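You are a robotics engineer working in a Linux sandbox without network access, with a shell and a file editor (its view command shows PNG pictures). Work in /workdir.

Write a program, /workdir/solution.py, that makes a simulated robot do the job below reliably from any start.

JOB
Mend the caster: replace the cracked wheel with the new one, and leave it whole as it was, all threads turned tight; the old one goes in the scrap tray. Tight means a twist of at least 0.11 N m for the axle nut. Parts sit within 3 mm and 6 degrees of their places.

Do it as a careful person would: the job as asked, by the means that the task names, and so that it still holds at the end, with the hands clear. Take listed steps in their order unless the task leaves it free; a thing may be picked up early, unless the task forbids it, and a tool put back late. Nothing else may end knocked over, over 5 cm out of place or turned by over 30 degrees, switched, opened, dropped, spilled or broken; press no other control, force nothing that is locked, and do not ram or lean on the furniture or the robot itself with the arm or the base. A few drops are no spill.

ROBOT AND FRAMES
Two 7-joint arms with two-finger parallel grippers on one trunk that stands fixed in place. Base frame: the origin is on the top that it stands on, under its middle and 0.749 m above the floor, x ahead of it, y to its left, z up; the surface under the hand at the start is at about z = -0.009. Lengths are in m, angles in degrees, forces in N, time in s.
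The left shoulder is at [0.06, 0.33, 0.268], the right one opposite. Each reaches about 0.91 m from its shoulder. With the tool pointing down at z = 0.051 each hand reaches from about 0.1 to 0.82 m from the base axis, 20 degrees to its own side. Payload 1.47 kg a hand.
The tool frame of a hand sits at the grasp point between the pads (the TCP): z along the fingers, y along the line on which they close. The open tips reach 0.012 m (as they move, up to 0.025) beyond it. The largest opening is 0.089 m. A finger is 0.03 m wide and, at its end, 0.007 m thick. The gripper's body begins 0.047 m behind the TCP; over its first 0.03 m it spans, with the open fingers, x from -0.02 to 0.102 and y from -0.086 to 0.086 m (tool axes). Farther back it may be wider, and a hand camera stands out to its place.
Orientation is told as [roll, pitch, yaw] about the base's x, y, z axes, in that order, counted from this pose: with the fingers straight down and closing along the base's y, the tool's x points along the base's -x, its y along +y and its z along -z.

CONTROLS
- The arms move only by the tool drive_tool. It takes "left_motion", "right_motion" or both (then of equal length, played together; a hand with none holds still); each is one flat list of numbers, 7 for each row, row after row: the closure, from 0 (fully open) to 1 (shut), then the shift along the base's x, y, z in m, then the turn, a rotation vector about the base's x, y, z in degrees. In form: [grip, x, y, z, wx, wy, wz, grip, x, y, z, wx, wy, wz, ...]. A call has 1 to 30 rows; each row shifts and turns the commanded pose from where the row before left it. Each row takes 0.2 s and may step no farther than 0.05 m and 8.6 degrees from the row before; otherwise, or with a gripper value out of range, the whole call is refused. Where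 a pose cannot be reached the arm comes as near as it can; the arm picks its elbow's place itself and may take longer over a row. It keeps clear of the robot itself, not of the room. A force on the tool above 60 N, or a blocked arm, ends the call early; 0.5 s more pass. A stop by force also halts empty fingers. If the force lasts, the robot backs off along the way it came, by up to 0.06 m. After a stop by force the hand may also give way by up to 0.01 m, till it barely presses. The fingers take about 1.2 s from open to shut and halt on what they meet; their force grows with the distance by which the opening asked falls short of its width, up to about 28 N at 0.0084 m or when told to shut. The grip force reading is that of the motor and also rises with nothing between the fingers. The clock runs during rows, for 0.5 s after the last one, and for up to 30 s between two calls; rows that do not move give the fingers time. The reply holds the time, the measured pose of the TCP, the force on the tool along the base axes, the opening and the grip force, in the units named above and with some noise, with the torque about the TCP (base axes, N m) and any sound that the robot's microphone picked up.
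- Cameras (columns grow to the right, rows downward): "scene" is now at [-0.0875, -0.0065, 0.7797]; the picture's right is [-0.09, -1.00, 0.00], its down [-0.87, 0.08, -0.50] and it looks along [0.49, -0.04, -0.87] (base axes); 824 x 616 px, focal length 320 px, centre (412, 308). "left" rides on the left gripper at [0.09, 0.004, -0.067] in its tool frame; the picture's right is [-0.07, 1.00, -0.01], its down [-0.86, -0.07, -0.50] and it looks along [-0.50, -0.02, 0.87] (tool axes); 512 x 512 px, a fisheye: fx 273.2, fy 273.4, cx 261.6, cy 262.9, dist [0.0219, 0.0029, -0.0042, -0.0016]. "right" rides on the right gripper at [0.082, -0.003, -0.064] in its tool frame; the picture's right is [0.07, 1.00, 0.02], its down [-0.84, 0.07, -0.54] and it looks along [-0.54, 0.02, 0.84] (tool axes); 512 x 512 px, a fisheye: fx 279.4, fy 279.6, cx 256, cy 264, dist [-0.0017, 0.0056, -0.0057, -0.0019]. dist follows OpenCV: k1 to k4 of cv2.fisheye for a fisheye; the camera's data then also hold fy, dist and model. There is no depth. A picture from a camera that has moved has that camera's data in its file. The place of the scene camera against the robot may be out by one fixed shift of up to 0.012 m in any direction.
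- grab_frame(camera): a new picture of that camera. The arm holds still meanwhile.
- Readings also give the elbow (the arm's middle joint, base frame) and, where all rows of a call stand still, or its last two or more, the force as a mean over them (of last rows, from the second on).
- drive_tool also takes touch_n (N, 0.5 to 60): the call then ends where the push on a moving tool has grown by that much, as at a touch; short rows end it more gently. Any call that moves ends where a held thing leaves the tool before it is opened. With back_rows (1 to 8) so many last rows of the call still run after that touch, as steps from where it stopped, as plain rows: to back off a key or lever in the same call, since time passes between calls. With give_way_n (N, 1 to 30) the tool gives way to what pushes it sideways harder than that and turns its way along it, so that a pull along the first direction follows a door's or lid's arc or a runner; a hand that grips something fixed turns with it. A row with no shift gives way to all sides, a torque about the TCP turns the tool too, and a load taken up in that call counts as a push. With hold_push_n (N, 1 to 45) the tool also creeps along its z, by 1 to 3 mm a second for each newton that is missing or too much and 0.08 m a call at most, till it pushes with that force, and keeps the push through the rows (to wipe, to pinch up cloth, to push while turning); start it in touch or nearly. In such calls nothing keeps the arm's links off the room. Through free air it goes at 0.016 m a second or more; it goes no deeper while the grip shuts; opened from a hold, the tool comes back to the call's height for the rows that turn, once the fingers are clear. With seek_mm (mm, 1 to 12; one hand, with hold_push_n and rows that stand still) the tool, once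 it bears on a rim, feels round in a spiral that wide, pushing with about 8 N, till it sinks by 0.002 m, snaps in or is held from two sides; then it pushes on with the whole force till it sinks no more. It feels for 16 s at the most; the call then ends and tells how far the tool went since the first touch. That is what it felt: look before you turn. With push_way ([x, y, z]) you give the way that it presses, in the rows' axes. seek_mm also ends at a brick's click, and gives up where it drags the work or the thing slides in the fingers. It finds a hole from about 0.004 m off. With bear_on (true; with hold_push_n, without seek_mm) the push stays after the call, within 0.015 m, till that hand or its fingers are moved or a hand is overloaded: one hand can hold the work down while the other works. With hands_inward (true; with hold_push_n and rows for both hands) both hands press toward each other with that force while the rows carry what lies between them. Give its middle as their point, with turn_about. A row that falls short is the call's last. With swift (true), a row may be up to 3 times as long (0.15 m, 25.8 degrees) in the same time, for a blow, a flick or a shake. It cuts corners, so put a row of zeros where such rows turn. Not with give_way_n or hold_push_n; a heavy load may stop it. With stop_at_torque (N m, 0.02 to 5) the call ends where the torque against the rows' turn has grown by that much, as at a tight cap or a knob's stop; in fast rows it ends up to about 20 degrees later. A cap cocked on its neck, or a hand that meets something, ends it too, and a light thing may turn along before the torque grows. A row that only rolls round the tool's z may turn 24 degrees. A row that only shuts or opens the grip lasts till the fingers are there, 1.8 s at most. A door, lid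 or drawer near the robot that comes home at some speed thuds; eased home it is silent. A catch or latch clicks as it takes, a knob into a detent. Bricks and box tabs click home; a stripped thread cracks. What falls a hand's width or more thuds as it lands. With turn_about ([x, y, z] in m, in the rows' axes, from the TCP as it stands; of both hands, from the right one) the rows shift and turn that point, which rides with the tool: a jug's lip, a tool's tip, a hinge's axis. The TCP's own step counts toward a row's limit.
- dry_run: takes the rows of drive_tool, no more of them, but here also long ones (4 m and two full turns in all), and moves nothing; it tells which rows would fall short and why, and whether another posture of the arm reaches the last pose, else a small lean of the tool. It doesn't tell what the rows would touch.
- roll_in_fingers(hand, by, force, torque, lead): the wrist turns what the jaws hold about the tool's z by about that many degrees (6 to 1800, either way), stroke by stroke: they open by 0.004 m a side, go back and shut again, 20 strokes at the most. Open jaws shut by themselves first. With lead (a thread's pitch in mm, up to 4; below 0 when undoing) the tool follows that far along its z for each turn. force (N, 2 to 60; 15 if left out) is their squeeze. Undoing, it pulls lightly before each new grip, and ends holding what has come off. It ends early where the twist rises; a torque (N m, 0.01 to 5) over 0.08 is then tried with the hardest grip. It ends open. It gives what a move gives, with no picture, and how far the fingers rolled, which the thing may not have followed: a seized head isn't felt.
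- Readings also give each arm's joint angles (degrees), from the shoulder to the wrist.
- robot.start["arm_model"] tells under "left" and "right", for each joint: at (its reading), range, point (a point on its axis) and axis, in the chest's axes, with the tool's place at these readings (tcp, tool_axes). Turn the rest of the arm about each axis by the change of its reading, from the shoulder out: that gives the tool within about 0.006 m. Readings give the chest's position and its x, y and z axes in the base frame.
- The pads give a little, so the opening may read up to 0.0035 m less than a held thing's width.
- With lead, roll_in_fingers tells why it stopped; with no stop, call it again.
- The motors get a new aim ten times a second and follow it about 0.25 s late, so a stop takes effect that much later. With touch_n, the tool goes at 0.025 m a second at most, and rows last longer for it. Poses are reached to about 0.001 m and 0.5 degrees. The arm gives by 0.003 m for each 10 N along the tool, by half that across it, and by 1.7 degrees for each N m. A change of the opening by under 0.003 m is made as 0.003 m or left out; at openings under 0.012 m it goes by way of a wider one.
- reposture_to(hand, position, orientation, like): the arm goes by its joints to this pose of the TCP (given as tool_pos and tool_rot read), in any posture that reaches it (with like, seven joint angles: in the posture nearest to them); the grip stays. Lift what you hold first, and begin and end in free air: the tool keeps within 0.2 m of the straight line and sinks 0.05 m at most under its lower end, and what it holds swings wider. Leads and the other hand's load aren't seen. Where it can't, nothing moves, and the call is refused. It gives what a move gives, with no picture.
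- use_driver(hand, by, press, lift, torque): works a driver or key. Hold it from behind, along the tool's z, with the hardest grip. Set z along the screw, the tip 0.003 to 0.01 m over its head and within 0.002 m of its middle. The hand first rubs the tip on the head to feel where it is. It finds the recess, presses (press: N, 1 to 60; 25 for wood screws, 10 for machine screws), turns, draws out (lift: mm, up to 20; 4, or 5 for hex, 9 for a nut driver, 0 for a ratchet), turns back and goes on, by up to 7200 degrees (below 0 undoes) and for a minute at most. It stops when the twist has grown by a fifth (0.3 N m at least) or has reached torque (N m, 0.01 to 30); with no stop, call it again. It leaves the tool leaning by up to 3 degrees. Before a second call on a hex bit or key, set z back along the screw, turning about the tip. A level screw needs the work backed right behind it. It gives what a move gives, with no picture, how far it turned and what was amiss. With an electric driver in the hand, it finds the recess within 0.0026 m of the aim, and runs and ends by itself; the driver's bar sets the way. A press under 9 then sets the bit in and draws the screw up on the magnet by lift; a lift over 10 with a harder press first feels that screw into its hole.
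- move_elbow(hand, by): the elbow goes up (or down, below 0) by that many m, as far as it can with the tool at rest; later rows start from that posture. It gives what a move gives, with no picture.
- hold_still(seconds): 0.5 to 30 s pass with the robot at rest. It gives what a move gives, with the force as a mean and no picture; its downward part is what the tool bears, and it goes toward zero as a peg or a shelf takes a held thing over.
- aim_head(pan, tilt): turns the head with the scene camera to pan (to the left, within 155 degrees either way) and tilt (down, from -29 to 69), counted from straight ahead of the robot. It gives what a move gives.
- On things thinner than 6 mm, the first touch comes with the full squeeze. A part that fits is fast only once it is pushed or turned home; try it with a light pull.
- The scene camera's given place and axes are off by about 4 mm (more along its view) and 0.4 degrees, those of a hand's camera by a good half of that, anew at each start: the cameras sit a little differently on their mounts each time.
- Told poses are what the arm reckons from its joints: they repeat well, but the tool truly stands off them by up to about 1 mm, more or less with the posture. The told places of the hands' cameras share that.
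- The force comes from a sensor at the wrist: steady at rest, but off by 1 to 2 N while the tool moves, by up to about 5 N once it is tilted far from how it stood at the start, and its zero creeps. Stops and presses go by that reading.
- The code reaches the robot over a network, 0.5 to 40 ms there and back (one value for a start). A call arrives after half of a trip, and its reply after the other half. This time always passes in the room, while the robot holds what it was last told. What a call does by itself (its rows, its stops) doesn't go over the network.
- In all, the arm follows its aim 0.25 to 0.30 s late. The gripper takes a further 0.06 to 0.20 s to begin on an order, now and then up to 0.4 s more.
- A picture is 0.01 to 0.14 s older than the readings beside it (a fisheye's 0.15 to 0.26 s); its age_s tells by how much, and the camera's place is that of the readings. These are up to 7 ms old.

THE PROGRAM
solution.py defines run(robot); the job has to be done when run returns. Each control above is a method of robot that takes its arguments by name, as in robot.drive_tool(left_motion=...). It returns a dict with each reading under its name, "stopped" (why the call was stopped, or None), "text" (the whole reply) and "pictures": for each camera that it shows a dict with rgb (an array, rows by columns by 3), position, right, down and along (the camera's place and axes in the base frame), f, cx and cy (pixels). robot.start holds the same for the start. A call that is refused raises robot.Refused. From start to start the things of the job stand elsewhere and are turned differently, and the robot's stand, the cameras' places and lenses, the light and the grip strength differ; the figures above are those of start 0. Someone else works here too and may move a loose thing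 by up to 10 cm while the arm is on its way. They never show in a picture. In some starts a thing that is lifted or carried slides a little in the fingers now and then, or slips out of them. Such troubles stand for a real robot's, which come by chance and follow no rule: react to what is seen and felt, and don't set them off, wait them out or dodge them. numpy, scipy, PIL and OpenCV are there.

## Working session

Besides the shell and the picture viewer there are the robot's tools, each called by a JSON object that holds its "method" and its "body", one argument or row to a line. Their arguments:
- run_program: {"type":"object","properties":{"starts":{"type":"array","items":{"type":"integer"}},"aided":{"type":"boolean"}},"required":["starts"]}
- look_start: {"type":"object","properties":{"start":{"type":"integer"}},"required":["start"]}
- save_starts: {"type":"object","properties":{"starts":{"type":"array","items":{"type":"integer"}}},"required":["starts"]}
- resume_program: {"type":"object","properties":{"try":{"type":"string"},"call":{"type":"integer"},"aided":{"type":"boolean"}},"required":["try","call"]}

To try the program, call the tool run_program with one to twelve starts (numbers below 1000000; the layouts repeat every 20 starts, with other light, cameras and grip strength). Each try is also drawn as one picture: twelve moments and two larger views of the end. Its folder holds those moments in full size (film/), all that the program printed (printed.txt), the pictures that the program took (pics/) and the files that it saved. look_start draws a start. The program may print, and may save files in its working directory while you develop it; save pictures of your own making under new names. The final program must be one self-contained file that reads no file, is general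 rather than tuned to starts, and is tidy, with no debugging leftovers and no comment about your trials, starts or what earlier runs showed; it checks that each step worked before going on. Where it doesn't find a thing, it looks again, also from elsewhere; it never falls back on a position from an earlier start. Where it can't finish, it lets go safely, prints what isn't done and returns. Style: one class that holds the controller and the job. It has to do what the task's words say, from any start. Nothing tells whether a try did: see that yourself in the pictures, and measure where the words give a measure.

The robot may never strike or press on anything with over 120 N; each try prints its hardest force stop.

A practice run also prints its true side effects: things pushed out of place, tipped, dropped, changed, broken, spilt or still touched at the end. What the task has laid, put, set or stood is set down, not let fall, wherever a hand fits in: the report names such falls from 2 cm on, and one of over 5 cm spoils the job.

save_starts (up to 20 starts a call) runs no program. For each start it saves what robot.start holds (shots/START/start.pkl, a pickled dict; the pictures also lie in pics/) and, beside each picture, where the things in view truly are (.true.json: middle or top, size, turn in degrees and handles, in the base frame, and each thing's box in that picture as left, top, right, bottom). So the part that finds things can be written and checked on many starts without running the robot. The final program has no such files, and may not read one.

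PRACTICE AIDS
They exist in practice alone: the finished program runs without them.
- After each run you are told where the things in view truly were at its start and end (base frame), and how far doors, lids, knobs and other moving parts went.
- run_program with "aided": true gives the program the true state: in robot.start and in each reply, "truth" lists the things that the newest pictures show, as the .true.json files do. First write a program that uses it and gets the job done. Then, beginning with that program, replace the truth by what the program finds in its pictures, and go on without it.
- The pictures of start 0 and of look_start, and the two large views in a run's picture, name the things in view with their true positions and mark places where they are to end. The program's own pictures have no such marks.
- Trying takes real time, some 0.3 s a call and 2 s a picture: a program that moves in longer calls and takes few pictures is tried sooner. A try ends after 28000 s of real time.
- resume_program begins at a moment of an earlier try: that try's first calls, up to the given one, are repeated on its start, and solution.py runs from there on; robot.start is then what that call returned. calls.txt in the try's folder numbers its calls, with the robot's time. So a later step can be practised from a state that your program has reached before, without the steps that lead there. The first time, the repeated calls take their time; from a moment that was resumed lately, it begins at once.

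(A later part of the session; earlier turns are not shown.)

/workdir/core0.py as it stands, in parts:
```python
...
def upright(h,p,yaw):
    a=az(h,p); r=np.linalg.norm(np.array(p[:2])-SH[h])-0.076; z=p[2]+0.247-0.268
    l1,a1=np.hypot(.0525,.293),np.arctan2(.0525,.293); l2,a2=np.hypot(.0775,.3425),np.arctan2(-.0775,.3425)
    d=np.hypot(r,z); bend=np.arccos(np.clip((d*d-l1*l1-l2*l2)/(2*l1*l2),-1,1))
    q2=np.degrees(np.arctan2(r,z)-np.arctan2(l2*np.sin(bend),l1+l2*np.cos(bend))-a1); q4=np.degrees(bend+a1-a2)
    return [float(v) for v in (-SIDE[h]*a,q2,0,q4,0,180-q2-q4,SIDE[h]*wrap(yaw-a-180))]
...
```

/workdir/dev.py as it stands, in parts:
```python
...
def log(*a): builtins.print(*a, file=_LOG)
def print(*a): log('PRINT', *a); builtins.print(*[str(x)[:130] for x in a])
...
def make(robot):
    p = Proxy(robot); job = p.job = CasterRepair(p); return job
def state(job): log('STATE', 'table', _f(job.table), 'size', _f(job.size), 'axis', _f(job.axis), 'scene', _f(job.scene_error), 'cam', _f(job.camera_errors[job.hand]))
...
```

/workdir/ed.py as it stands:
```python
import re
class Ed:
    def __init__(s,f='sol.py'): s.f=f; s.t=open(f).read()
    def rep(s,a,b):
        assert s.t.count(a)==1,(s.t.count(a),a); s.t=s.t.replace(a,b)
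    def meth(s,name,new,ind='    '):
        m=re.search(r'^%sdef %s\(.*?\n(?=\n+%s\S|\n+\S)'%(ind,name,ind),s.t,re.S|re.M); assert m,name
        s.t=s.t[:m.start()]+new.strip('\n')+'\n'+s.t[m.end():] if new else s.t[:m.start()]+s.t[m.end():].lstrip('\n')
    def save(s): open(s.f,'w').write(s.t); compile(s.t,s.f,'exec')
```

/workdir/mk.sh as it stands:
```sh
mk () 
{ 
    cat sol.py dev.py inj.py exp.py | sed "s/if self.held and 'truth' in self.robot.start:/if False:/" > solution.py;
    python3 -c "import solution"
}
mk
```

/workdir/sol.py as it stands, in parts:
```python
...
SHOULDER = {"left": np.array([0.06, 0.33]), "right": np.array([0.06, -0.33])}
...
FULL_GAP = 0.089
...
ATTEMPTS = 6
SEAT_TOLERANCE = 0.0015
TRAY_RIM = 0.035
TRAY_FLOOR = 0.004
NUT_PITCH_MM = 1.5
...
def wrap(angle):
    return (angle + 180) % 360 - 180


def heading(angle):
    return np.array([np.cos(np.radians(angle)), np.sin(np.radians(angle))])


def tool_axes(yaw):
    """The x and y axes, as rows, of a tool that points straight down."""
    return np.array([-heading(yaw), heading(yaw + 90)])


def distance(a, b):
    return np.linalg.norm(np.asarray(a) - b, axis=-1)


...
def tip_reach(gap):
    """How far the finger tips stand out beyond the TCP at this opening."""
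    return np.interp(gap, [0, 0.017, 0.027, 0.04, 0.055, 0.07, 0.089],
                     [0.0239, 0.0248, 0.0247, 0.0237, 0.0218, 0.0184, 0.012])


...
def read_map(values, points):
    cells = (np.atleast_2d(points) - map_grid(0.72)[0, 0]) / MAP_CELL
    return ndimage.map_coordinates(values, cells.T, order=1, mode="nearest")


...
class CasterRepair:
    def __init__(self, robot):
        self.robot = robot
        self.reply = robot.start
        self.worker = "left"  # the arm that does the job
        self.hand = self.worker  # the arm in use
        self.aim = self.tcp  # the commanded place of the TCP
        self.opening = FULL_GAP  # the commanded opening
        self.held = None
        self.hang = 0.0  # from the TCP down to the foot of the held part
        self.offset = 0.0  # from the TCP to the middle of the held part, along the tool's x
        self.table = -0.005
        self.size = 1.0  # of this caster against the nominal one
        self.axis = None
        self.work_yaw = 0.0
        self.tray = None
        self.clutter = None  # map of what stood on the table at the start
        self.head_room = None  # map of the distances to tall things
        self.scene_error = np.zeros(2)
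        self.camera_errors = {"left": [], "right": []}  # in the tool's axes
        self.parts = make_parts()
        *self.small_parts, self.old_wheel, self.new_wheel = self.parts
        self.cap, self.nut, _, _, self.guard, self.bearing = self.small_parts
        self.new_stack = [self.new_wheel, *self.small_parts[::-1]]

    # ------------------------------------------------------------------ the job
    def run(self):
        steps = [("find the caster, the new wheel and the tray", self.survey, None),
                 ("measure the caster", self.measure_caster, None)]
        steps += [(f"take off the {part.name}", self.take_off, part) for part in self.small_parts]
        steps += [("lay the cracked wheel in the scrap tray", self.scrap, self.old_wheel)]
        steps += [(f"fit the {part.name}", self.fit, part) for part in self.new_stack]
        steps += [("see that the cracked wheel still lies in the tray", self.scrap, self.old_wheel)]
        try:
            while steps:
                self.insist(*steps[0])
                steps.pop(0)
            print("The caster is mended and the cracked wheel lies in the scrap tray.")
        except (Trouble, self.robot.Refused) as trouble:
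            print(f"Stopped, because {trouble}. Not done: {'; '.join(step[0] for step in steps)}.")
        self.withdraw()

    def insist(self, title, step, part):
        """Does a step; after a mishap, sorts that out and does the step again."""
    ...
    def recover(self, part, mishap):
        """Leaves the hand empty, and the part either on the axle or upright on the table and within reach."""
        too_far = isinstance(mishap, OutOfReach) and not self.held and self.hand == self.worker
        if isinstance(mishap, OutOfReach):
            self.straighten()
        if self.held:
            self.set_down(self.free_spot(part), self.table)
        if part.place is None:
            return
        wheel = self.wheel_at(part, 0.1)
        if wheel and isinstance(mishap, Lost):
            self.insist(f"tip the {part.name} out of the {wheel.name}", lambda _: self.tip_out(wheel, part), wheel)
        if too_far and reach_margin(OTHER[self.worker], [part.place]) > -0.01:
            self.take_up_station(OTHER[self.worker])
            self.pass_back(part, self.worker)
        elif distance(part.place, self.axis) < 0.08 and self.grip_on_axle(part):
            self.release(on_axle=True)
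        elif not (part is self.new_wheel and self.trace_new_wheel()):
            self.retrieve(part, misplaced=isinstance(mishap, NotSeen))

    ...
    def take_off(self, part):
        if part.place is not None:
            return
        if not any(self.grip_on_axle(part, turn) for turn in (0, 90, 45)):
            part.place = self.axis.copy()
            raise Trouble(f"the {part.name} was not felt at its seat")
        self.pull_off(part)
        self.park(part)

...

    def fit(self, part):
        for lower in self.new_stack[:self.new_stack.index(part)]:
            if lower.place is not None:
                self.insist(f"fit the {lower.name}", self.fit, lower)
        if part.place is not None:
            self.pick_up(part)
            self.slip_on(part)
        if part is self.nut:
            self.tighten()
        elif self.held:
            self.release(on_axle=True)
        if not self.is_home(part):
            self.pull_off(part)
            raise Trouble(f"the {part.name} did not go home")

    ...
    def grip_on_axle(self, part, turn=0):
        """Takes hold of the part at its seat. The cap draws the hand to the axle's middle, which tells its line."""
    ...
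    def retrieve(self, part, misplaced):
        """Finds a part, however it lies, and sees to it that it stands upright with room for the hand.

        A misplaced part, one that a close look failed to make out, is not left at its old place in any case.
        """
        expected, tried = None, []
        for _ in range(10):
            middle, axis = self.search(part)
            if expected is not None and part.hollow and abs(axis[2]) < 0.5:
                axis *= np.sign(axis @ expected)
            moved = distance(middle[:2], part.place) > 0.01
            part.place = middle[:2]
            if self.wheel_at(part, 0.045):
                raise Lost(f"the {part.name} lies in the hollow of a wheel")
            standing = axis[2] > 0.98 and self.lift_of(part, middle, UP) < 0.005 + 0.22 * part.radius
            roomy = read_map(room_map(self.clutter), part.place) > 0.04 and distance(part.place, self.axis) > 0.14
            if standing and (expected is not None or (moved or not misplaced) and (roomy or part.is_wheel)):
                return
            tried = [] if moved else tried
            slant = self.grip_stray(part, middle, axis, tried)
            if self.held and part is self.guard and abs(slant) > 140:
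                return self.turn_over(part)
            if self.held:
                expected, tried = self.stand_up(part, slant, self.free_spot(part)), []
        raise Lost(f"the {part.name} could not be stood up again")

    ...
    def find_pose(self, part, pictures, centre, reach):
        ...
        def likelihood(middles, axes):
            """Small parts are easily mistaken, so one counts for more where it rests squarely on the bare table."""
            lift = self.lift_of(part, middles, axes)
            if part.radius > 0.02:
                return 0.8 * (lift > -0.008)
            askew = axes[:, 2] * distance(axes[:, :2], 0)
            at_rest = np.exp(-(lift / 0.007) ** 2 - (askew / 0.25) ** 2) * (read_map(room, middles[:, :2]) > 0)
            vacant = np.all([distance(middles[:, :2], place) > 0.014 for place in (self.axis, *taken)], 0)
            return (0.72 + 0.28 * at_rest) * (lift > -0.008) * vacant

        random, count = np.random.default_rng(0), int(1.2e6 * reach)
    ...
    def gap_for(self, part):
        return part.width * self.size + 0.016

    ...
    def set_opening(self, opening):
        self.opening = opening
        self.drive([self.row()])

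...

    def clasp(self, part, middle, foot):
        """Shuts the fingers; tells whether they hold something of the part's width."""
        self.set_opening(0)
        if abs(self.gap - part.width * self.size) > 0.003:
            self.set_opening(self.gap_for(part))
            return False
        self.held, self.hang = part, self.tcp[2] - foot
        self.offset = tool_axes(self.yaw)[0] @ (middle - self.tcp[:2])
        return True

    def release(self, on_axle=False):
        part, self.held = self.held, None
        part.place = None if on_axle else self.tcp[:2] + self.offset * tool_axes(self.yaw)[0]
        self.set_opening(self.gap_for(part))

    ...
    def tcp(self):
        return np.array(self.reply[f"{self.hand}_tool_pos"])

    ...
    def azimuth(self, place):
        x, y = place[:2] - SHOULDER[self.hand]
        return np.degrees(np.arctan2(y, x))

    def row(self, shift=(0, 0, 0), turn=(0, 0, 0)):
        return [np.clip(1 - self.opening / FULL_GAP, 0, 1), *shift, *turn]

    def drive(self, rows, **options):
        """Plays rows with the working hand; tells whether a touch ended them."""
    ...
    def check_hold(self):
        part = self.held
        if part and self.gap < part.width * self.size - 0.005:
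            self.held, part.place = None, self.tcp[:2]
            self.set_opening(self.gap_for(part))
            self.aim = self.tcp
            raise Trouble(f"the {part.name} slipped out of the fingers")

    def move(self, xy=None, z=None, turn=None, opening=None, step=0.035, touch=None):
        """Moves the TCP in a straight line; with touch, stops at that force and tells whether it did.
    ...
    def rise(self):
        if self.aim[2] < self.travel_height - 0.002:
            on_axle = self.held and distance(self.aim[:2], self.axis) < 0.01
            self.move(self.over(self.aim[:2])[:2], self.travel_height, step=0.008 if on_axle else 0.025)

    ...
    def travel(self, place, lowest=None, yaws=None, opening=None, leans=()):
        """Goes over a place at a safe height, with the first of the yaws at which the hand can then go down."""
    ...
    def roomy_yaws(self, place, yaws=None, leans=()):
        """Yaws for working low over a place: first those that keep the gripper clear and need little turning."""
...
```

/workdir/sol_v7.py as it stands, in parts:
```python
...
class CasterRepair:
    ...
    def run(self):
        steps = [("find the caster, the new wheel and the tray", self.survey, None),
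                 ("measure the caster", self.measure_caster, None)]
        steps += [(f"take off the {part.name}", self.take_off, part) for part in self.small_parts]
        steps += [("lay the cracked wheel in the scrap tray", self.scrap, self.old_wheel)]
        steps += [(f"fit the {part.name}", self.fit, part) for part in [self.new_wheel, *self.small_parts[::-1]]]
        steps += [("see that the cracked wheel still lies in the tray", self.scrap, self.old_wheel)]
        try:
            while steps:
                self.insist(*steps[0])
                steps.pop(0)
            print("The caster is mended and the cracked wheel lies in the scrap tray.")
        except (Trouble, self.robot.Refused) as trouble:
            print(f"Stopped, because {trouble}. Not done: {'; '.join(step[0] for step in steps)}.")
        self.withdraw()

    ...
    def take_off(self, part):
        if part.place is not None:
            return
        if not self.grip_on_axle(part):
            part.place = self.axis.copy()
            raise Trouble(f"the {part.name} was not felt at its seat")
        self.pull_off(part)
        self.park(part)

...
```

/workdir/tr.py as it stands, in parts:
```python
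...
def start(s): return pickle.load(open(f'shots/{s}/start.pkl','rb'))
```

{"method": "run_program", "body": {
  "starts": [320,321,323,325,327,328,329,332,336,339],
  "aided": true
}}

```text
start 320: the program ran to its end; ended at 540 s after 260 calls; force stops 0; side effects: none; picture: runs/053_start320/film.png
truly, at the start (base frame, m): new wheel middle [0.055, -0.145, 0.006], turned 89.0 degrees; thread guard middle [0.264, -0.085, 0.068], turned -86.0 degrees; thick washer middle [0.264, -0.085, 0.085], turned -86.0 degrees; axle nut middle [0.264, -0.085, 0.093], turned -86.0 degrees; axle cap middle [0.264, -0.085, 0.108], turned -86.0 degrees; cracked wheel middle [0.264, -0.085, 0.046], turned -86.0 degrees; scrap top [0.272, 0.121, -0.005], turned -87.0 degrees; scrap tray middle [0.272, 0.121, 0.009], turned -87.0 degrees; caster leaflet middle [0.511, -0.347, 0.123], turned -80.0 degrees; duct tape middle [0.558, 0.083, 0.014], turned -82.0 degrees
truly, at the end (base frame, m): wheel bearing middle [0.264, -0.085, 0.029], turned -86.0 degrees; new wheel middle [0.055, -0.145, 0.006], turned 89.0 degrees; wheel bearing middle [0.337, 0.288, -0.002], turned -86.0 degrees; thread guard middle [0.461, 0.172, -0.004], turned -88.0 degrees; axle spacer middle [0.446, 0.088, -0.005], turned -104.0 degrees; thick washer middle [0.263, 0.149, 0.02], turned -64.0 degrees; axle nut middle [0.263, -0.254, -0.004], turned 101.0 degrees; axle cap middle [0.43, 0.0, -0.002], turned -57.0 degrees; cracked wheel middle [0.284, 0.125, 0.01], turned -25.0 degrees; scrap top [0.272, 0.121, -0.005], turned -87.0 degrees; scrap tray middle [0.272, 0.121, 0.009], turned -87.0 degrees
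washer o axle
Trying again to take off the washer: the washer slipped out of the fingers.
Trying again to take off the washer: the washer lies in the hollow of a wheel.
Stopped, because the washer lies in the hollow of a wheel. Not done: take off the washer; take off the spacer; take off the guard;

start 321: the program ran to its end; ended at 1241 s after 530 calls; force stops 0; side effects: none; picture: runs/053_start321/film.png
truly, at the start (base frame, m): new wheel middle [0.224, -0.172, 0.015], turned 164.0 degrees; thread guard middle [0.307, -0.015, 0.077], turned -94.0 degrees; thick washer middle [0.307, -0.015, 0.094], turned -94.0 degrees; axle nut middle [0.307, -0.015, 0.102], turned -94.0 degrees; axle cap middle [0.307, -0.015, 0.117], turned -94.0 degrees; cracked wheel middle [0.307, -0.015, 0.055], turned -94.0 degrees; scrap top [0.339, 0.185, 0.004], turned -94.0 degrees; scrap tray middle [0.339, 0.185, 0.018], turned -94.0 degrees; caster leaflet middle [0.522, -0.348, 0.129], turned -107.0 degrees; washer rest middle [0.267, -0.37, 0.007], turned -46.0 degrees
truly, at the end (base frame, m): wheel bearing middle [0.307, -0.015, 0.038], turned -92.0 degrees; new wheel middle [0.565, 0.345, 0.015], turned -145.0 degrees; wheel bearing middle [0.339, 0.363, 0.007], turned -89.0 degrees; thread guard middle [0.167, 0.072, 0.005], turned 145.0 degrees; axle spacer middle [0.554, -0.002, 0.004], turned -78.0 degrees; thick washer middle [0.51, 0.041, 0.001], turned -89.0 degrees; axle nut middle [0.155, -0.091, 0.005], turned 6.0 degrees; axle cap middle [0.559, 0.375, 0.028], turned 0.0 degrees; cracked wheel middle [0.335, 0.19, 0.019], turned -94.0 degrees; scrap top [0.34, 0.185, 0.004], turned -94.0 degrees; scrap tray middle [0.34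, 0.185, 0.018], turned -94.0 degrees
cap f axle
Trying again to fit the cap: the cap slipped out of the fingers.
Trying again to fit the cap: the cap lies in the hollow of a wheel.
Stopped, because the cap lies in the hollow of a wheel. Not done: fit the cap; see that the cracked wheel still lies in the tray.

start 323: the program ran to its end; ended at 1157 s after 613 calls; force stops 0; side effects: none; picture: runs/053_start323/film.png
truly, at the start (base frame, m): new wheel middle [-0.011, -0.178, 0.005], turned -75.0 degrees; thread guard middle [0.188, -0.118, 0.066], turned -95.0 degrees; thick washer middle [0.188, -0.118, 0.083], turned -95.0 degrees; axle nut middle [0.188, -0.118, 0.091], turned -95.0 degrees; axle cap middle [0.188, -0.118, 0.105], turned -95.0 degrees; cracked wheel middle [0.188, -0.118, 0.045], turned -95.0 degrees; scrap top [0.237, 0.103, -0.006], turned -88.0 degrees; duct tape middle [0.514, 0.047, 0.015], turned -123.0 degrees; scrap tray middle [0.237, 0.103, 0.008], turned -88.0 degrees; caster leaflet middle [0.402, -0.433, 0.115], turned -80.0 degrees; rubber mallet middle [0.538, 0.371, 0.019], turned -72.0 degrees
truly, at the end (base frame, m): new wheel middle [0.188, -0.118, 0.045], turned 75.0 degrees; thread guard middle [0.188, -0.118, 0.066], turned -95.0 degrees; axle spacer middle [0.188, -0.118, 0.076], turned -95.0 degrees; thick washer middle [0.188, -0.118, 0.083], turned -77.0 degrees; axle nut middle [0.188, -0.118, 0.091], turned -85.0 degrees; axle cap middle [0.188, -0.118, 0.105], turned -112.0 degrees; cracked wheel middle [0.237, 0.104, 0.01], turned -109.0 degrees; scrap top [0.236, 0.103, -0.006], turned -88.0 degrees; scrap tray middle [0.236, 0.103, 0.008], turned -88.0 degrees
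nut f tray
Trying again to fit the nut: the nut slipped out of the fingers.
Trying again to fit the nut: the nut lies in the hollow of a wheel.
Trying again to tip the nut out of the cracked wheel: a move was cut short (stopped in row 17 (left hand): the arm was blocked; th
Trying again to tip the nut out of the cracked wheel: the place for the cracked wheel is not free.
Trying again to tip the nut out of the cracked wheel: the place for the cracked wheel is not free.
Trying again to tip the nut out of the cracked wheel: the place for the cracked wheel is not free.
Trying again to tip the nut out of the cracked wheel: the place for the cracked wheel is not free.
Trying again to fit the nut: the place for the cracked wheel is not free.
Trying again to fit the nut: the cracked wheel slipped out of the fingers.
Trying again to see that the cracked wheel still lies in the tray: the cracked wheel does not stand where it was.
Trying again to see that the cracked wheel still lies in the tray: the cracked wheel slipped out of the fingers.
The caster is mended and the cracked wheel lies in the scrap tray.

start 325: the program ran to its end; ended at 631 s after 344 calls; force stops 0; side effects: none; picture: runs/053_start325/film.png
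truly, at the start (base frame, m): new wheel middle [0.261, -0.319, 0.008], turned -22.0 degrees; thread guard middle [0.256, -0.128, 0.068], turned -87.0 degrees; thick washer middle [0.256, -0.128, 0.084], turned -87.0 degrees; axle nut middle [0.256, -0.128, 0.092], turned -87.0 degrees; axle cap middle [0.256, -0.128, 0.107], turned -87.0 degrees; cracked wheel middle [0.256, -0.128, 0.047], turned -87.0 degrees; scrap top [0.272, 0.103, -0.003], turned -89.0 degrees; caster leaflet middle [0.565, -0.347, 0.123], turned -90.0 degrees; duct tape middle [0.542, 0.068, 0.018], turned -119.0 degrees; scrap tray middle [0.272, 0.103, 0.01], turned -89.0 degrees; washer rest middle [0.259, -0.499, 0.001], turned -142.0 degrees; rubber mallet middle [0.51, 0.379, 0.02], turned -130.0 degrees
truly, at the end (base frame, m): wheel bearing middle [0.257, -0.128, 0.031], turned -87.0 degrees; new wheel middle [0.261, -0.319, 0.008], turned -22.0 degrees; wheel bearing middle [0.333, 0.445, 0.001], turned -162.0 degrees; thread guard middle [0.411, 0.436, -0.001], turned -85.0 degrees; axle spacer middle [0.339, 0.364, -0.003], turned -80.0 degrees; thick washer middle [0.35, 0.283, -0.005], turned -79.0 degrees; axle nut middle [0.261, 0.085, 0.021], turned -128.0 degrees; axle cap middle [0.426, -0.033, 0.001], turned -119.0 degrees; cracked wheel middle [0.265, 0.115, 0.012], turned 61.0 degrees; scrap top [0.272, 0.102, -0.003], turned -89.0 degrees; scrap tray middle [0.272, 0.102, 0.01], turned -89.0 degrees
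nut o axle
Trying again to take off the nut: the nut slipped out of the fingers.
Trying again to take off the nut: the nut lies in the hollow of a wheel.
Trying again to take off the bearing: the place for the bearing is not free.
Stopped, because the nut lies in the hollow of a wheel. Not done: take off the nut; take off the washer; take off the spacer; take

start 327: the program ran to its end; ended at 2456 s after 1946 calls; force stops 0; side effects: none; picture: runs/053_start327/film.png
truly, at the start (base frame, m): new wheel middle [0.153, -0.206, 0.006], turned -85.0 degrees; thread guard middle [0.305, -0.088, 0.067], turned -96.0 degrees; thick washer middle [0.305, -0.088, 0.083], turned -96.0 degrees; axle nut middle [0.305, -0.088, 0.091], turned -96.0 degrees; axle cap middle [0.305, -0.088, 0.106], turned -96.0 degrees; cracked wheel middle [0.305, -0.088, 0.045], turned -96.0 degrees; scrap top [0.357, 0.129, -0.005], turned -109.0 degrees; caster leaflet middle [0.537, -0.314, 0.125], turned -96.0 degrees; scrap tray middle [0.357, 0.129, 0.008], turned -109.0 degrees; rubber mallet middle [0.645, 0.349, 0.02], turned -132.0 degrees; duct tape middle [0.641, 0.044, 0.016], turned 86.0 degrees; washer rest middle [0.247, -0.433, -0.001], turned -89.0 degrees
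truly, at the end (base frame, m): new wheel middle [0.306, -0.087, 0.045], turned 116.0 degrees; thread guard middle [0.304, -0.088, 0.067], turned 174.0 degrees; thick washer middle [0.305, -0.087, 0.083], turned -95.0 degrees; axle cap middle [0.305, -0.088, 0.106], turned -14.0 degrees; cracked wheel middle [0.366, 0.138, 0.01], turned 10.0 degrees; scrap top [0.357, 0.13, -0.005], turned -109.0 degrees; scrap tray middle [0.357, 0.13, 0.008], turned -109.0 degrees
bearing o axle
Trying again to take off the bearing: the bearing slipped out of the fingers.
Trying again to take off the bearing: the left arm does not reach [ 0.45 -0.43].
Trying again to bring the bearing within reach: the bearing does not stand where it was.
Trying again to bring the bearing within reach: the bearing lies in the hollow of a wheel.
Trying again to tip the bearing out of the cracked wheel: the right arm does not reach [0.2  0.16].
Trying again to tip the bearing out of the cracked wheel: the right arm fell short.
Trying again to tip the bearing out of the cracked wheel: the right arm does not reach [0.2  0.16].
Trying again to tip the bearing out of the cracked wheel: the right arm does not reach [0.2  0.16].
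Trying again to tip the bearing out of the cracked wheel: the right arm does not reach [0.2  0.16].
Trying again to bring the bearing within reach: the right arm does not reach [0.2  0.16].
Trying again to bring the bearing within reach: the bearing lies in the hollow of a wheel.
Trying again to fit the new wheel: the fingers missed the new wheel.
The caster is mended and the cracked wheel lies in the scrap tray.

start 328: the program ran to its end; ended at 3012 s after 2895 calls; force stops 0; side effects: none; picture: runs/053_start328/film.png
truly, at the start (base frame, m): new wheel middle [0.327, -0.329, 0.01], turned 86.0 degrees; thread guard middle [0.295, -0.138, 0.07], turned -85.0 degrees; thick washer middle [0.295, -0.138, 0.086], turned -85.0 degrees; axle nut middle [0.295, -0.138, 0.094], turned -85.0 degrees; axle cap middle [0.295, -0.138, 0.109], turned -85.0 degrees; cracked wheel middle [0.295, -0.138, 0.048], turned -85.0 degrees; scrap top [0.303, 0.092, -0.002], turned -88.0 degrees; caster leaflet middle [0.601, -0.358, 0.134], turned -85.0 degrees; duct tape middle [0.625, 0.119, 0.019], turned -103.0 degrees; scrap tray middle [0.303, 0.092, 0.011], turned -88.0 degrees; rubber mallet middle [0.532, 0.338, 0.023], turned -121.0 degrees; washer rest middle [0.289, -0.521, 0.002], turned -32.0 degrees
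truly, at the end (base frame, m): wheel bearing middle [0.295, -0.138, 0.032], turned -84.0 degrees; new wheel middle [0.327, -0.329, 0.01], turned 86.0 degrees; wheel bearing middle [0.475, 0.121, 0.002], turned -85.0 degrees; thread guard middle [0.551, 0.004, 0.0], turned -132.0 degrees; axle spacer middle [0.474, 0.048, -0.001], turned -88.0 degrees; thick washer middle [0.157, 0.087, -0.004], turned -83.0 degrees; axle nut middle [0.28, 0.277, 0.022], turned 176.0 degrees; axle cap middle [0.466, -0.016, 0.002], turned -85.0 degrees; cracked wheel middle [0.28, 0.277, 0.01], turned -4.0 degrees; scrap top [0.304, 0.091, -0.002], turned -88.0 degrees; scrap tray middle [0.304, 0.091, 0.011], turned -88.0 degrees
nut o axle
Trying again to take off the nut: the nut slipped out of the fingers.
Trying again to take off the nut: the nut is nowhere to be seen.
Trying again to tip the nut out of the cracked wheel: the right arm does not reach [0.28 0.28].
Trying again to tip the nut out of the cracked wheel: the right arm does not reach [0.28 0.28].
Trying again to bring the cracked wheel within reach: the cracked wheel slipped out of the fingers.
Trying again to tip the nut out of the cracked wheel: the right arm does not reach [0.28 0.28].
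Trying again to tip the nut out of the cracked wheel: the right arm does not reach [0.28 0.28].
Trying again to tip the nut out of the cracked wheel: the cracked wheel slipped out of the fingers.
Trying again to take off the nut: the right arm does not reach [0.28 0.28].
Trying again to bring the nut within reach: the nut does not stand where it was.
Trying again to bring the nut within reach: the left arm does not reach [ 0.55 -0.5 ].
Trying again to bring the nut within reach: the nut is nowhere to be seen.
Trying again to bring the nut within reach: the left arm does not reach [ 0.55 -0.5 ].
Trying again to bring the nut within reach: the nut is nowhere to be seen.
Trying again to take off the nut: the left arm fell short.
Trying again to take off the nut: the nut is nowhere to be seen.
Stopped, because the nut is nowhere to be seen. Not done: take off the nut; take off the washer; take off the spacer; take off the

start 329: the program ran to its end; ended at 1350 s after 877 calls; force stops 0; side effects: none; picture: runs/053_start329/film.png
truly, at the start (base frame, m): new wheel middle [0.188, -0.21, 0.014], turned 163.0 degrees; thread guard middle [0.222, -0.054, 0.076], turned -96.0 degrees; thick washer middle [0.222, -0.054, 0.093], turned -96.0 degrees; axle nut middle [0.222, -0.054, 0.101], turned -96.0 degrees; axle cap middle [0.222, -0.054, 0.116], turned -96.0 degrees; cracked wheel middle [0.222, -0.054, 0.054], turned -96.0 degrees; scrap top [0.271, 0.154, 0.003], turned -95.0 degrees; caster leaflet middle [0.475, -0.322, 0.141], turned -103.0 degrees; scrap tray middle [0.271, 0.154, 0.016], turned -95.0 degrees; duct tape middle [0.569, 0.078, 0.025], turned -111.0 degrees
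truly, at the end (base frame, m): wheel bearing middle [0.222, -0.054, 0.037], turned -94.0 degrees; new wheel middle [0.017, -0.189, 0.014], turned -136.0 degrees; wheel bearing middle [0.334, 0.386, 0.006], turned -102.0 degrees; thread guard middle [0.501, 0.309, 0.004], turned -91.0 degrees; axle spacer middle [0.405, 0.309, 0.003], turned -10.0 degrees; thick washer middle [0.342, 0.317, 0.001], turned 111.0 degrees; axle nut middle [0.345, 0.416, 0.004], turned 21.0 degrees; axle cap middle [0.45, 0.236, 0.006], turned -125.0 degrees; cracked wheel middle [0.269, 0.156, 0.018], turned -96.0 degrees; scrap top [0.272, 0.154, 0.003], turned -95.0 degrees
nut f axle
Trying again to fit the nut: the nut slipped out of the fingers.
Trying again to fit the nut: the nut is nowhere to be seen.
Trying again to take off the washer: the washer slipped out of the fingers.
Trying again to tip the nut out of the new wheel: the left arm fell short.
Trying again to bring the new wheel within reach: the fingers missed the new wheel.
Trying again to bring the new wheel within reach: the right arm fell short.
Trying again to bring the new wheel within reach: the right arm fell short.
Trying again to bring the new wheel within reach: the right arm fell short.
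Trying again to bring the new wheel within reach: the right arm fell short.
Trying again to tip the nut out of the new wheel: the right arm fell short.
Trying again to tip the nut out of the new wheel: the right arm fell short.
Trying again to tip the nut out of the new wheel: the right arm fell short.
Trying again to tip the nut out of the new wheel: the right arm fell short.
Trying again to fit the nut: the right arm fell short.
Trying again to fit the nut: the right arm fell short.
Trying again to fit the nut: the right arm fell short.
Stopped, because the right arm fell short. Not done: fit the nut; fit the cap; see that the cracked wheel still lies in the tray.
While taking the hand away: the right arm fell short.

start 332: the program ran to its end; ended at 948 s after 513 calls; force stops 0; side effects: none; picture: runs/053_start332/film.png
truly, at the start (base frame, m): 
truly, at the end (base frame, m): wheel bearing middle [0.286, -0.032, 0.032], turned -87.0 degrees; new wheel middle [0.154, 0.085, 0.009], turned 31.0 degrees; wheel bearing middle [0.49, 0.184, 0.001], turned -86.0 degrees; thread guard middle [0.566, 0.027, -0.001], turned 140.0 degrees; axle spacer middle [0.494, 0.0, -0.002], turned -74.0 degrees; thick washer middle [0.153, 0.39, -0.005], turned -169.0 degrees; axle nut middle [0.454, 0.059, -0.001], turned -118.0 degrees; axle cap middle [0.139, -0.117, 0.001], turned -83.0 degrees; cracked wheel middle [0.301, 0.191, 0.013], turned -84.0 degrees; scrap top [0.3, 0.19, -0.003], turned -83.0 degrees; scrap tray middle [0.3, 0.19, 0.01], turned -83.0 degrees
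washer f axle
Trying again to take off the cap: the cap does not stand where it was.
Trying again to fit the washer: the washer slipped out of the fingers.
Trying again to fit the washer: the washer lies in the hollow of a wheel.
Trying again to tip the washer out of the new wheel: the left arm fell short.
Trying again to tip the washer out of the new wheel: the left arm fell short.
Trying again to tip the washer out of the new wheel: the left arm fell short.
Trying again to tip the washer out of the new wheel: the place for the new wheel is not free.
Trying again to tip the washer out of the new wheel: the place for the new wheel is not free.
Trying again to fit the washer: the place for the new wheel is not free.
Trying again to fit the washer: the place for the new wheel is not free.
Trying again to fit the washer: the place for the new wheel is not free.
Stopped, because the place for the new wheel is not free. Not done: fit the washer; fit the nut; fit the cap; see that the cracked

start 336: the program ran to its end; ended at 2590 s after 1412 calls; force stops 0; side effects: none; picture: runs/053_start336/film.png
truly, at the start (base frame, m): new wheel middle [0.188, -0.17, 0.012], turned 32.0 degrees; thread guard middle [0.215, -0.021, 0.072], turned -91.0 degrees; axle spacer middle [0.215, -0.021, 0.081], turned -91.0 degrees; thick washer middle [0.215, -0.021, 0.087], turned -91.0 degrees; axle nut middle [0.215, -0.021, 0.095], turned -91.0 degrees; axle cap middle [0.215, -0.021, 0.109], turned -91.0 degrees; cracked wheel middle [0.215, -0.021, 0.05], turned -91.0 degrees; scrap top [0.25, 0.187, 0.002], turned -101.0 degrees; duct tape middle [0.513, 0.171, 0.023], turned -38.0 degrees; rubber mallet middle [0.521, 0.466, 0.026], turned -113.0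 degrees; caster leaflet middle [0.446, -0.349, 0.13], turned -83.0 degrees; scrap tray middle [0.25, 0.187, 0.015], turned -101.0 degrees
truly, at the end (base frame, m): wheel bearing middle [0.215, -0.021, 0.035], turned -88.0 degrees; new wheel middle [0.364, 0.589, 0.012], turned 60.0 degrees; wheel bearing middle [0.342, 0.435, 0.005], turned -103.0 degrees; thread guard middle [0.342, 0.356, 0.003], turned -175.0 degrees; axle spacer middle [0.478, 0.0, 0.002], turned -77.0 degrees; thick washer middle [0.418, -0.004, -0.001], turned -63.0 degrees; axle nut middle [0.382, 0.049, 0.003], turned 11.0 degrees; axle cap middle [0.336, 0.577, 0.023], turned 41.0 degrees; cracked wheel middle [0.246, 0.193, 0.016], turned -31.0 degrees; scrap top [0.25, 0.187, 0.002], turned -101.0 degrees; scrap tray middle [0.25, 0.187, 0.015], turned -101.0 degrees
cap f axle
Trying again to fit the cap: the cap slipped out of the fingers.
Trying again to fit the cap: the cap lies in the hollow of a wheel.
Trying again to tip the cap out of the cracked wheel: the left arm fell short.
Trying again to tip the cap out of the cracked wheel: the left arm fell short.
Trying again to tip the cap out of the cracked wheel: the left arm fell short.
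Trying again to tip the cap out of the cracked wheel: the left arm fell short.
Trying again to tip the cap out of the cracked wheel: the left arm fell short.
Trying again to fit the cap: the left arm fell short.
Trying again to bring the cap within reach: the cap does not stand where it was.
Trying again to bring the cap within reach: the cap lies in the hollow of a wheel.
Trying again to fit the cap: the cap lies in the hollow of a wheel.
Stopped, because the cap lies in the hollow of a wheel. Not done: fit the cap; see that the cracked wheel still lies in the tray.

start 339: the program ran to its end; ended at 1652 s after 1090 calls; force stops 0; side effects: none; picture: runs/053_start339/film.png
truly, at the start (base frame, m): new wheel middle [0.326, 0.212, 0.008], turned -8.0 degrees; thread guard middle [0.292, -0.021, 0.069], turned -92.0 degrees; thick washer middle [0.292, -0.021, 0.085], turned -92.0 degrees; axle nut middle [0.292, -0.021, 0.093], turned -92.0 degrees; axle cap middle [0.292, -0.021, 0.107], turned -92.0 degrees; cracked wheel middle [0.292, -0.021, 0.047], turned -92.0 degrees; scrap top [0.341, -0.183, -0.003], turned -78.0 degrees; scrap tray middle [0.341, -0.183, 0.01], turned -78.0 degrees; caster leaflet middle [0.577, -0.206, 0.128], turned -86.0 degrees; washer rest middle [0.246, -0.377, 0.001], turned -106.0 degrees
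truly, at the end (base frame, m): new wheel middle [0.326, 0.212, 0.008], turned -8.0 degrees; wheel bearing middle [0.307, 0.008, 0.064], turned -171.0 degrees; thread guard middle [0.331, 0.404, -0.001], turned -94.0 degrees; axle spacer middle [0.382, 0.336, -0.002], turned -92.0 degrees; axle nut middle [0.402, 0.108, -0.001], turned 64.0 degrees; axle cap middle [0.163, -0.132, 0.001], turned -92.0 degrees; cracked wheel middle [0.292, -0.021, 0.047], turned -92.0 degrees; scrap top [0.341, -0.183, -0.003], turned -78.0 degrees
bearing o axle
Trying again to take off the bearing: the bearing slipped out of the fingers.
Trying again to take off the bearing: the left arm does not reach [ 0.51 -0.34].
Trying again to bring the bearing within reach: the bearing does not stand where it was.
Trying again to bring the bearing within reach: the bearing could not be stood up again.
Trying again to take off the bearing: the bearing could not be stood up again.
Stopped, because the bearing could not be stood up again. Not done: take off the bearing; lay the cracked wheel in the scrap tray;
```

```bash
cd /workdir && cp sol.py sol_pour.py && cp sol_v7.py sol.py && cat > /tmp/e.py <<'EOF'
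from ed import *
e=Ed()
e.rep('''            return (0.72 + 0.28 * at_rest) * (lift > -0.008) * vacant
''','''            vacant &= read_map(self.head_room, middles[:, :2]) > 0.01
            return (0.72 + 0.28 * at_rest) * (lift > -0.008) * vacant
''')
e.save()
import shutil; shutil.copy('sol.py','sol_v8.py')
e=Ed()
e.rep('''TRAY_RIM = 0.035
''','''HOLLOW_MIDDLE = 0.029  # radii of the ring-shaped hollow between a wheel's hub and its rim
HOLLOW_EDGE = 0.045
TRAY_RIM = 0.035
''')
e.rep('''        self.cap, self.nut, _, _, self.guard, self.bearing = self.small_parts
''','''        self.cap, self.nut, _, _, self.guard, self.bearing = self.small_parts
        self.new_stack = [self.new_wheel, *self.small_parts[::-1]]
''')
e.rep('''for part in [self.new_wheel, *self.small_parts[::-1]]]''','''for part in self.new_stack]''')
e.rep('''        if part.place is None:
            return
        if too_far and''','''        if part.place is None:
            return
        if isinstance(mishap, Lost) and distance(part.place, self.axis) < 0.1:
            self.bare_wheel()
        if too_far and''')
e.rep('''        if not self.grip_on_axle(part):
            part.place = self.axis.copy()''','''        if not any(self.grip_on_axle(part, turn) for turn in (0, 90, 45)):
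            part.place = self.axis.copy()''')
e.rep('''    def fit(self, part):
        if part.place is not None:''','''    def fit(self, part):
        for lower in self.new_stack[:self.new_stack.index(part)]:
            if lower.place is not None:
                self.insist(f"fit the {lower.name}", self.fit, lower)
        if part.place is not None:''')
e.rep('''            tried = [] if moved else tried
            slant = self.grip_stray(part, middle, axis, tried)
''','''            if distance(part.place, self.axis) < HOLLOW_EDGE and self.guard.place is None:
                self.bare_wheel()
                continue
            tried = [] if moved else tried
            slant = self.grip_stray(part, middle, axis, tried)
''')
e.meth('grip_stray','''    def bare_wheel(self):
        """Takes off the guard and what sits on it, which hide the wheel's hollow and bar the way into it."""
        for part in self.small_parts[:-1]:
            self.insist(f"take off the {part.name}", self.take_off, part)

    def stray_approach(self, part, middle, axis):
        """The yaws, the lean, the point to aim at and the shift along the tool's x with which to take a stray part.

        The pads go across its level diameter; into the hollow of a wheel only the corners of leaning fingers fit.
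        """
        for wheel in (self.old_wheel, self.new_wheel) if part.radius < 0.02 else ():
            hub = self.axis if wheel.place is None else wheel.place
            if distance(middle, hub) < HOLLOW_EDGE:
                outward = direction(middle - hub)
                yaws = [outward] if wheel.place is None else [outward, outward + 180]
                return yaws, 45, hub + HOLLOW_MIDDLE * self.size * heading(outward), 0.012
        tilt, toward = np.degrees(np.arccos(np.clip(axis[2], -1, 1))), direction(axis)
        flat = abs(tilt - 90) > (82 if part.is_wheel else 60)
        yaws = self.roomy_yaws(middle, np.arange(0, 360, 15) if flat else toward + np.array([0, 180]))
        if not flat and part.hollow:
            yaws = [toward + 180, toward]
        yaws = [yaw for yaw in yaws if all(abs(wrap((yaw - other) * (1 + flat))) > 40 for other in tried)]
        if part.is_wheel:
            return yaws, None, middle, 0
        return yaws, -15 * (part is self.cap and tilt > 150), middle, 0.008 * (part is not self.guard and tilt > 30)

    def grip_stray(self, part, middle, axis, tried):
        """Tries to take a part however it lies, with a yaw not yet tried.

        Gives the angle by which the part's axis leans toward the -x of the tool, which is left upright.
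        """
        yaws, lean, target, off_centre = self.stray_approach(part, middle[:2], axis, tried)
        self.travel(target, middle[2] + 0.02, yaws, self.gap_for(part) - 0.007 * (lean == 45), lean or 0)
        tried.append(self.yaw)
        slant = np.degrees(np.arctan2(axis[:2] @ heading(self.yaw), axis[2]))
        half_height, depth = part.half_height(axis) * self.size, 0.008
        if part.is_wheel:
            lean, depth = np.clip(slant, -30, 45), 0
        self.lean(lean)
        self.move(target + (off_centre - 0.025 * heading(lean)[1]) * tool_axes(self.yaw)[0])
        self.move(z=middle[2] - depth + tip_reach(part.width), step=0.003, touch=3)
        self.move(z=self.aim[2] + 0.0003 + tip_reach(part.width) - tip_reach(self.opening))
        if self.aim[2] - tip_reach(part.width) - 0.004 * (lean == 45) < middle[2] + half_height:
            self.clasp(part, middle[:2], middle[2] - half_height, lean == 45)
        if self.held and self.move(z=self.aim[2] + 0.015, step=0.002, touch=10):
            self.release()
        self.rise()
        self.lean(-lean)
        return slant - lean
'''.replace('def stray_approach(self, part, middle, axis)','def stray_approach(self, part, middle, axis, tried)'))
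e.rep('''    def clasp(self, part, middle, foot):
        """Shuts the fingers; tells whether they hold something of the part's width."""
        self.set_opening(0)
        if abs(self.gap - part.width * self.size) > 0.003:
            self.set_opening(self.gap_for(part))
            return False
        self.held, self.hang = part, self.tcp[2] - foot
''','''    def clasp(self, part, middle, foot, any_way=False):
        """Shuts the fingers; tells whether they hold something of the part's width, or of its height if any way."""
        self.set_opening(0)
        least = part.height if any_way else part.width
        if not least * self.size - 0.003 < self.gap < part.width * self.size + 0.003:
            self.set_opening(self.gap_for(part))
            return False
        self.held, self.hang, self.held_gap = part, self.tcp[2] - foot, min(self.gap, part.width * self.size)
''')
e.rep('''self.gap < part.width * self.size - 0.005:''','''self.gap < self.held_gap - 0.005:''')
e.rep('''        self.held = None
        self.hang = 0.0''','''        self.held = None
        self.held_gap = 0.0
        self.hang = 0.0''')
e.rep('''def tool_axes(yaw):''','''def direction(vector):
    return np.degrees(np.arctan2(vector[1], vector[0]))


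def tool_axes(yaw):''')
e.rep('''        x, y = place[:2] - SHOULDER[self.hand]
        return np.degrees(np.arctan2(y, x))
''','''        return direction(place[:2] - SHOULDER[self.hand])
''')
e.save()
EOF
PYTHONPATH=. python3 /tmp/e.py && cat > exp.py <<'EOF'

def run(robot):
    j=make(robot); seed=int(abs(robot.start['left_tool_pos'][0])*1e4)+int(robot.start['pictures']['scene']['rgb'].sum()%1000); rng=np.random.default_rng(seed)
    name=str(rng.choice(['cap','nut','nut','washer','washer','washer','spacer','spacer','bearing'])); print(name); todo=[1]
    _park=j.park
    def park(p):
        if p.name==name and todo:
            todo.pop(); j.travel(j.axis+.035*heading(rng.uniform(0,360))); j.move(z=j.aim[2]-.02); log('INJECT',p.name)
            j.robot.drive_tool(**{j.hand+'_motion':[1-j.gap_for(p)/FULL_GAP,0,0,0,0,0,0]}); j.drive([j.row()])
        return _park(p)
    j.park=park
    global ATTEMPTS; ATTEMPTS=4
    try:
        j.insist('s',j.survey,None); j.insist('m',j.measure_caster,None)
        for p in j.small_parts:
            j.insist('off',j.take_off,p)
            if p.name==name: break
        print('RESULT ok')
    except Exception: print(traceback.format_exc()[-70:]); log(traceback.format_exc())
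    state(j)
EOF
bash mk.sh
```

```text
(no output)
```

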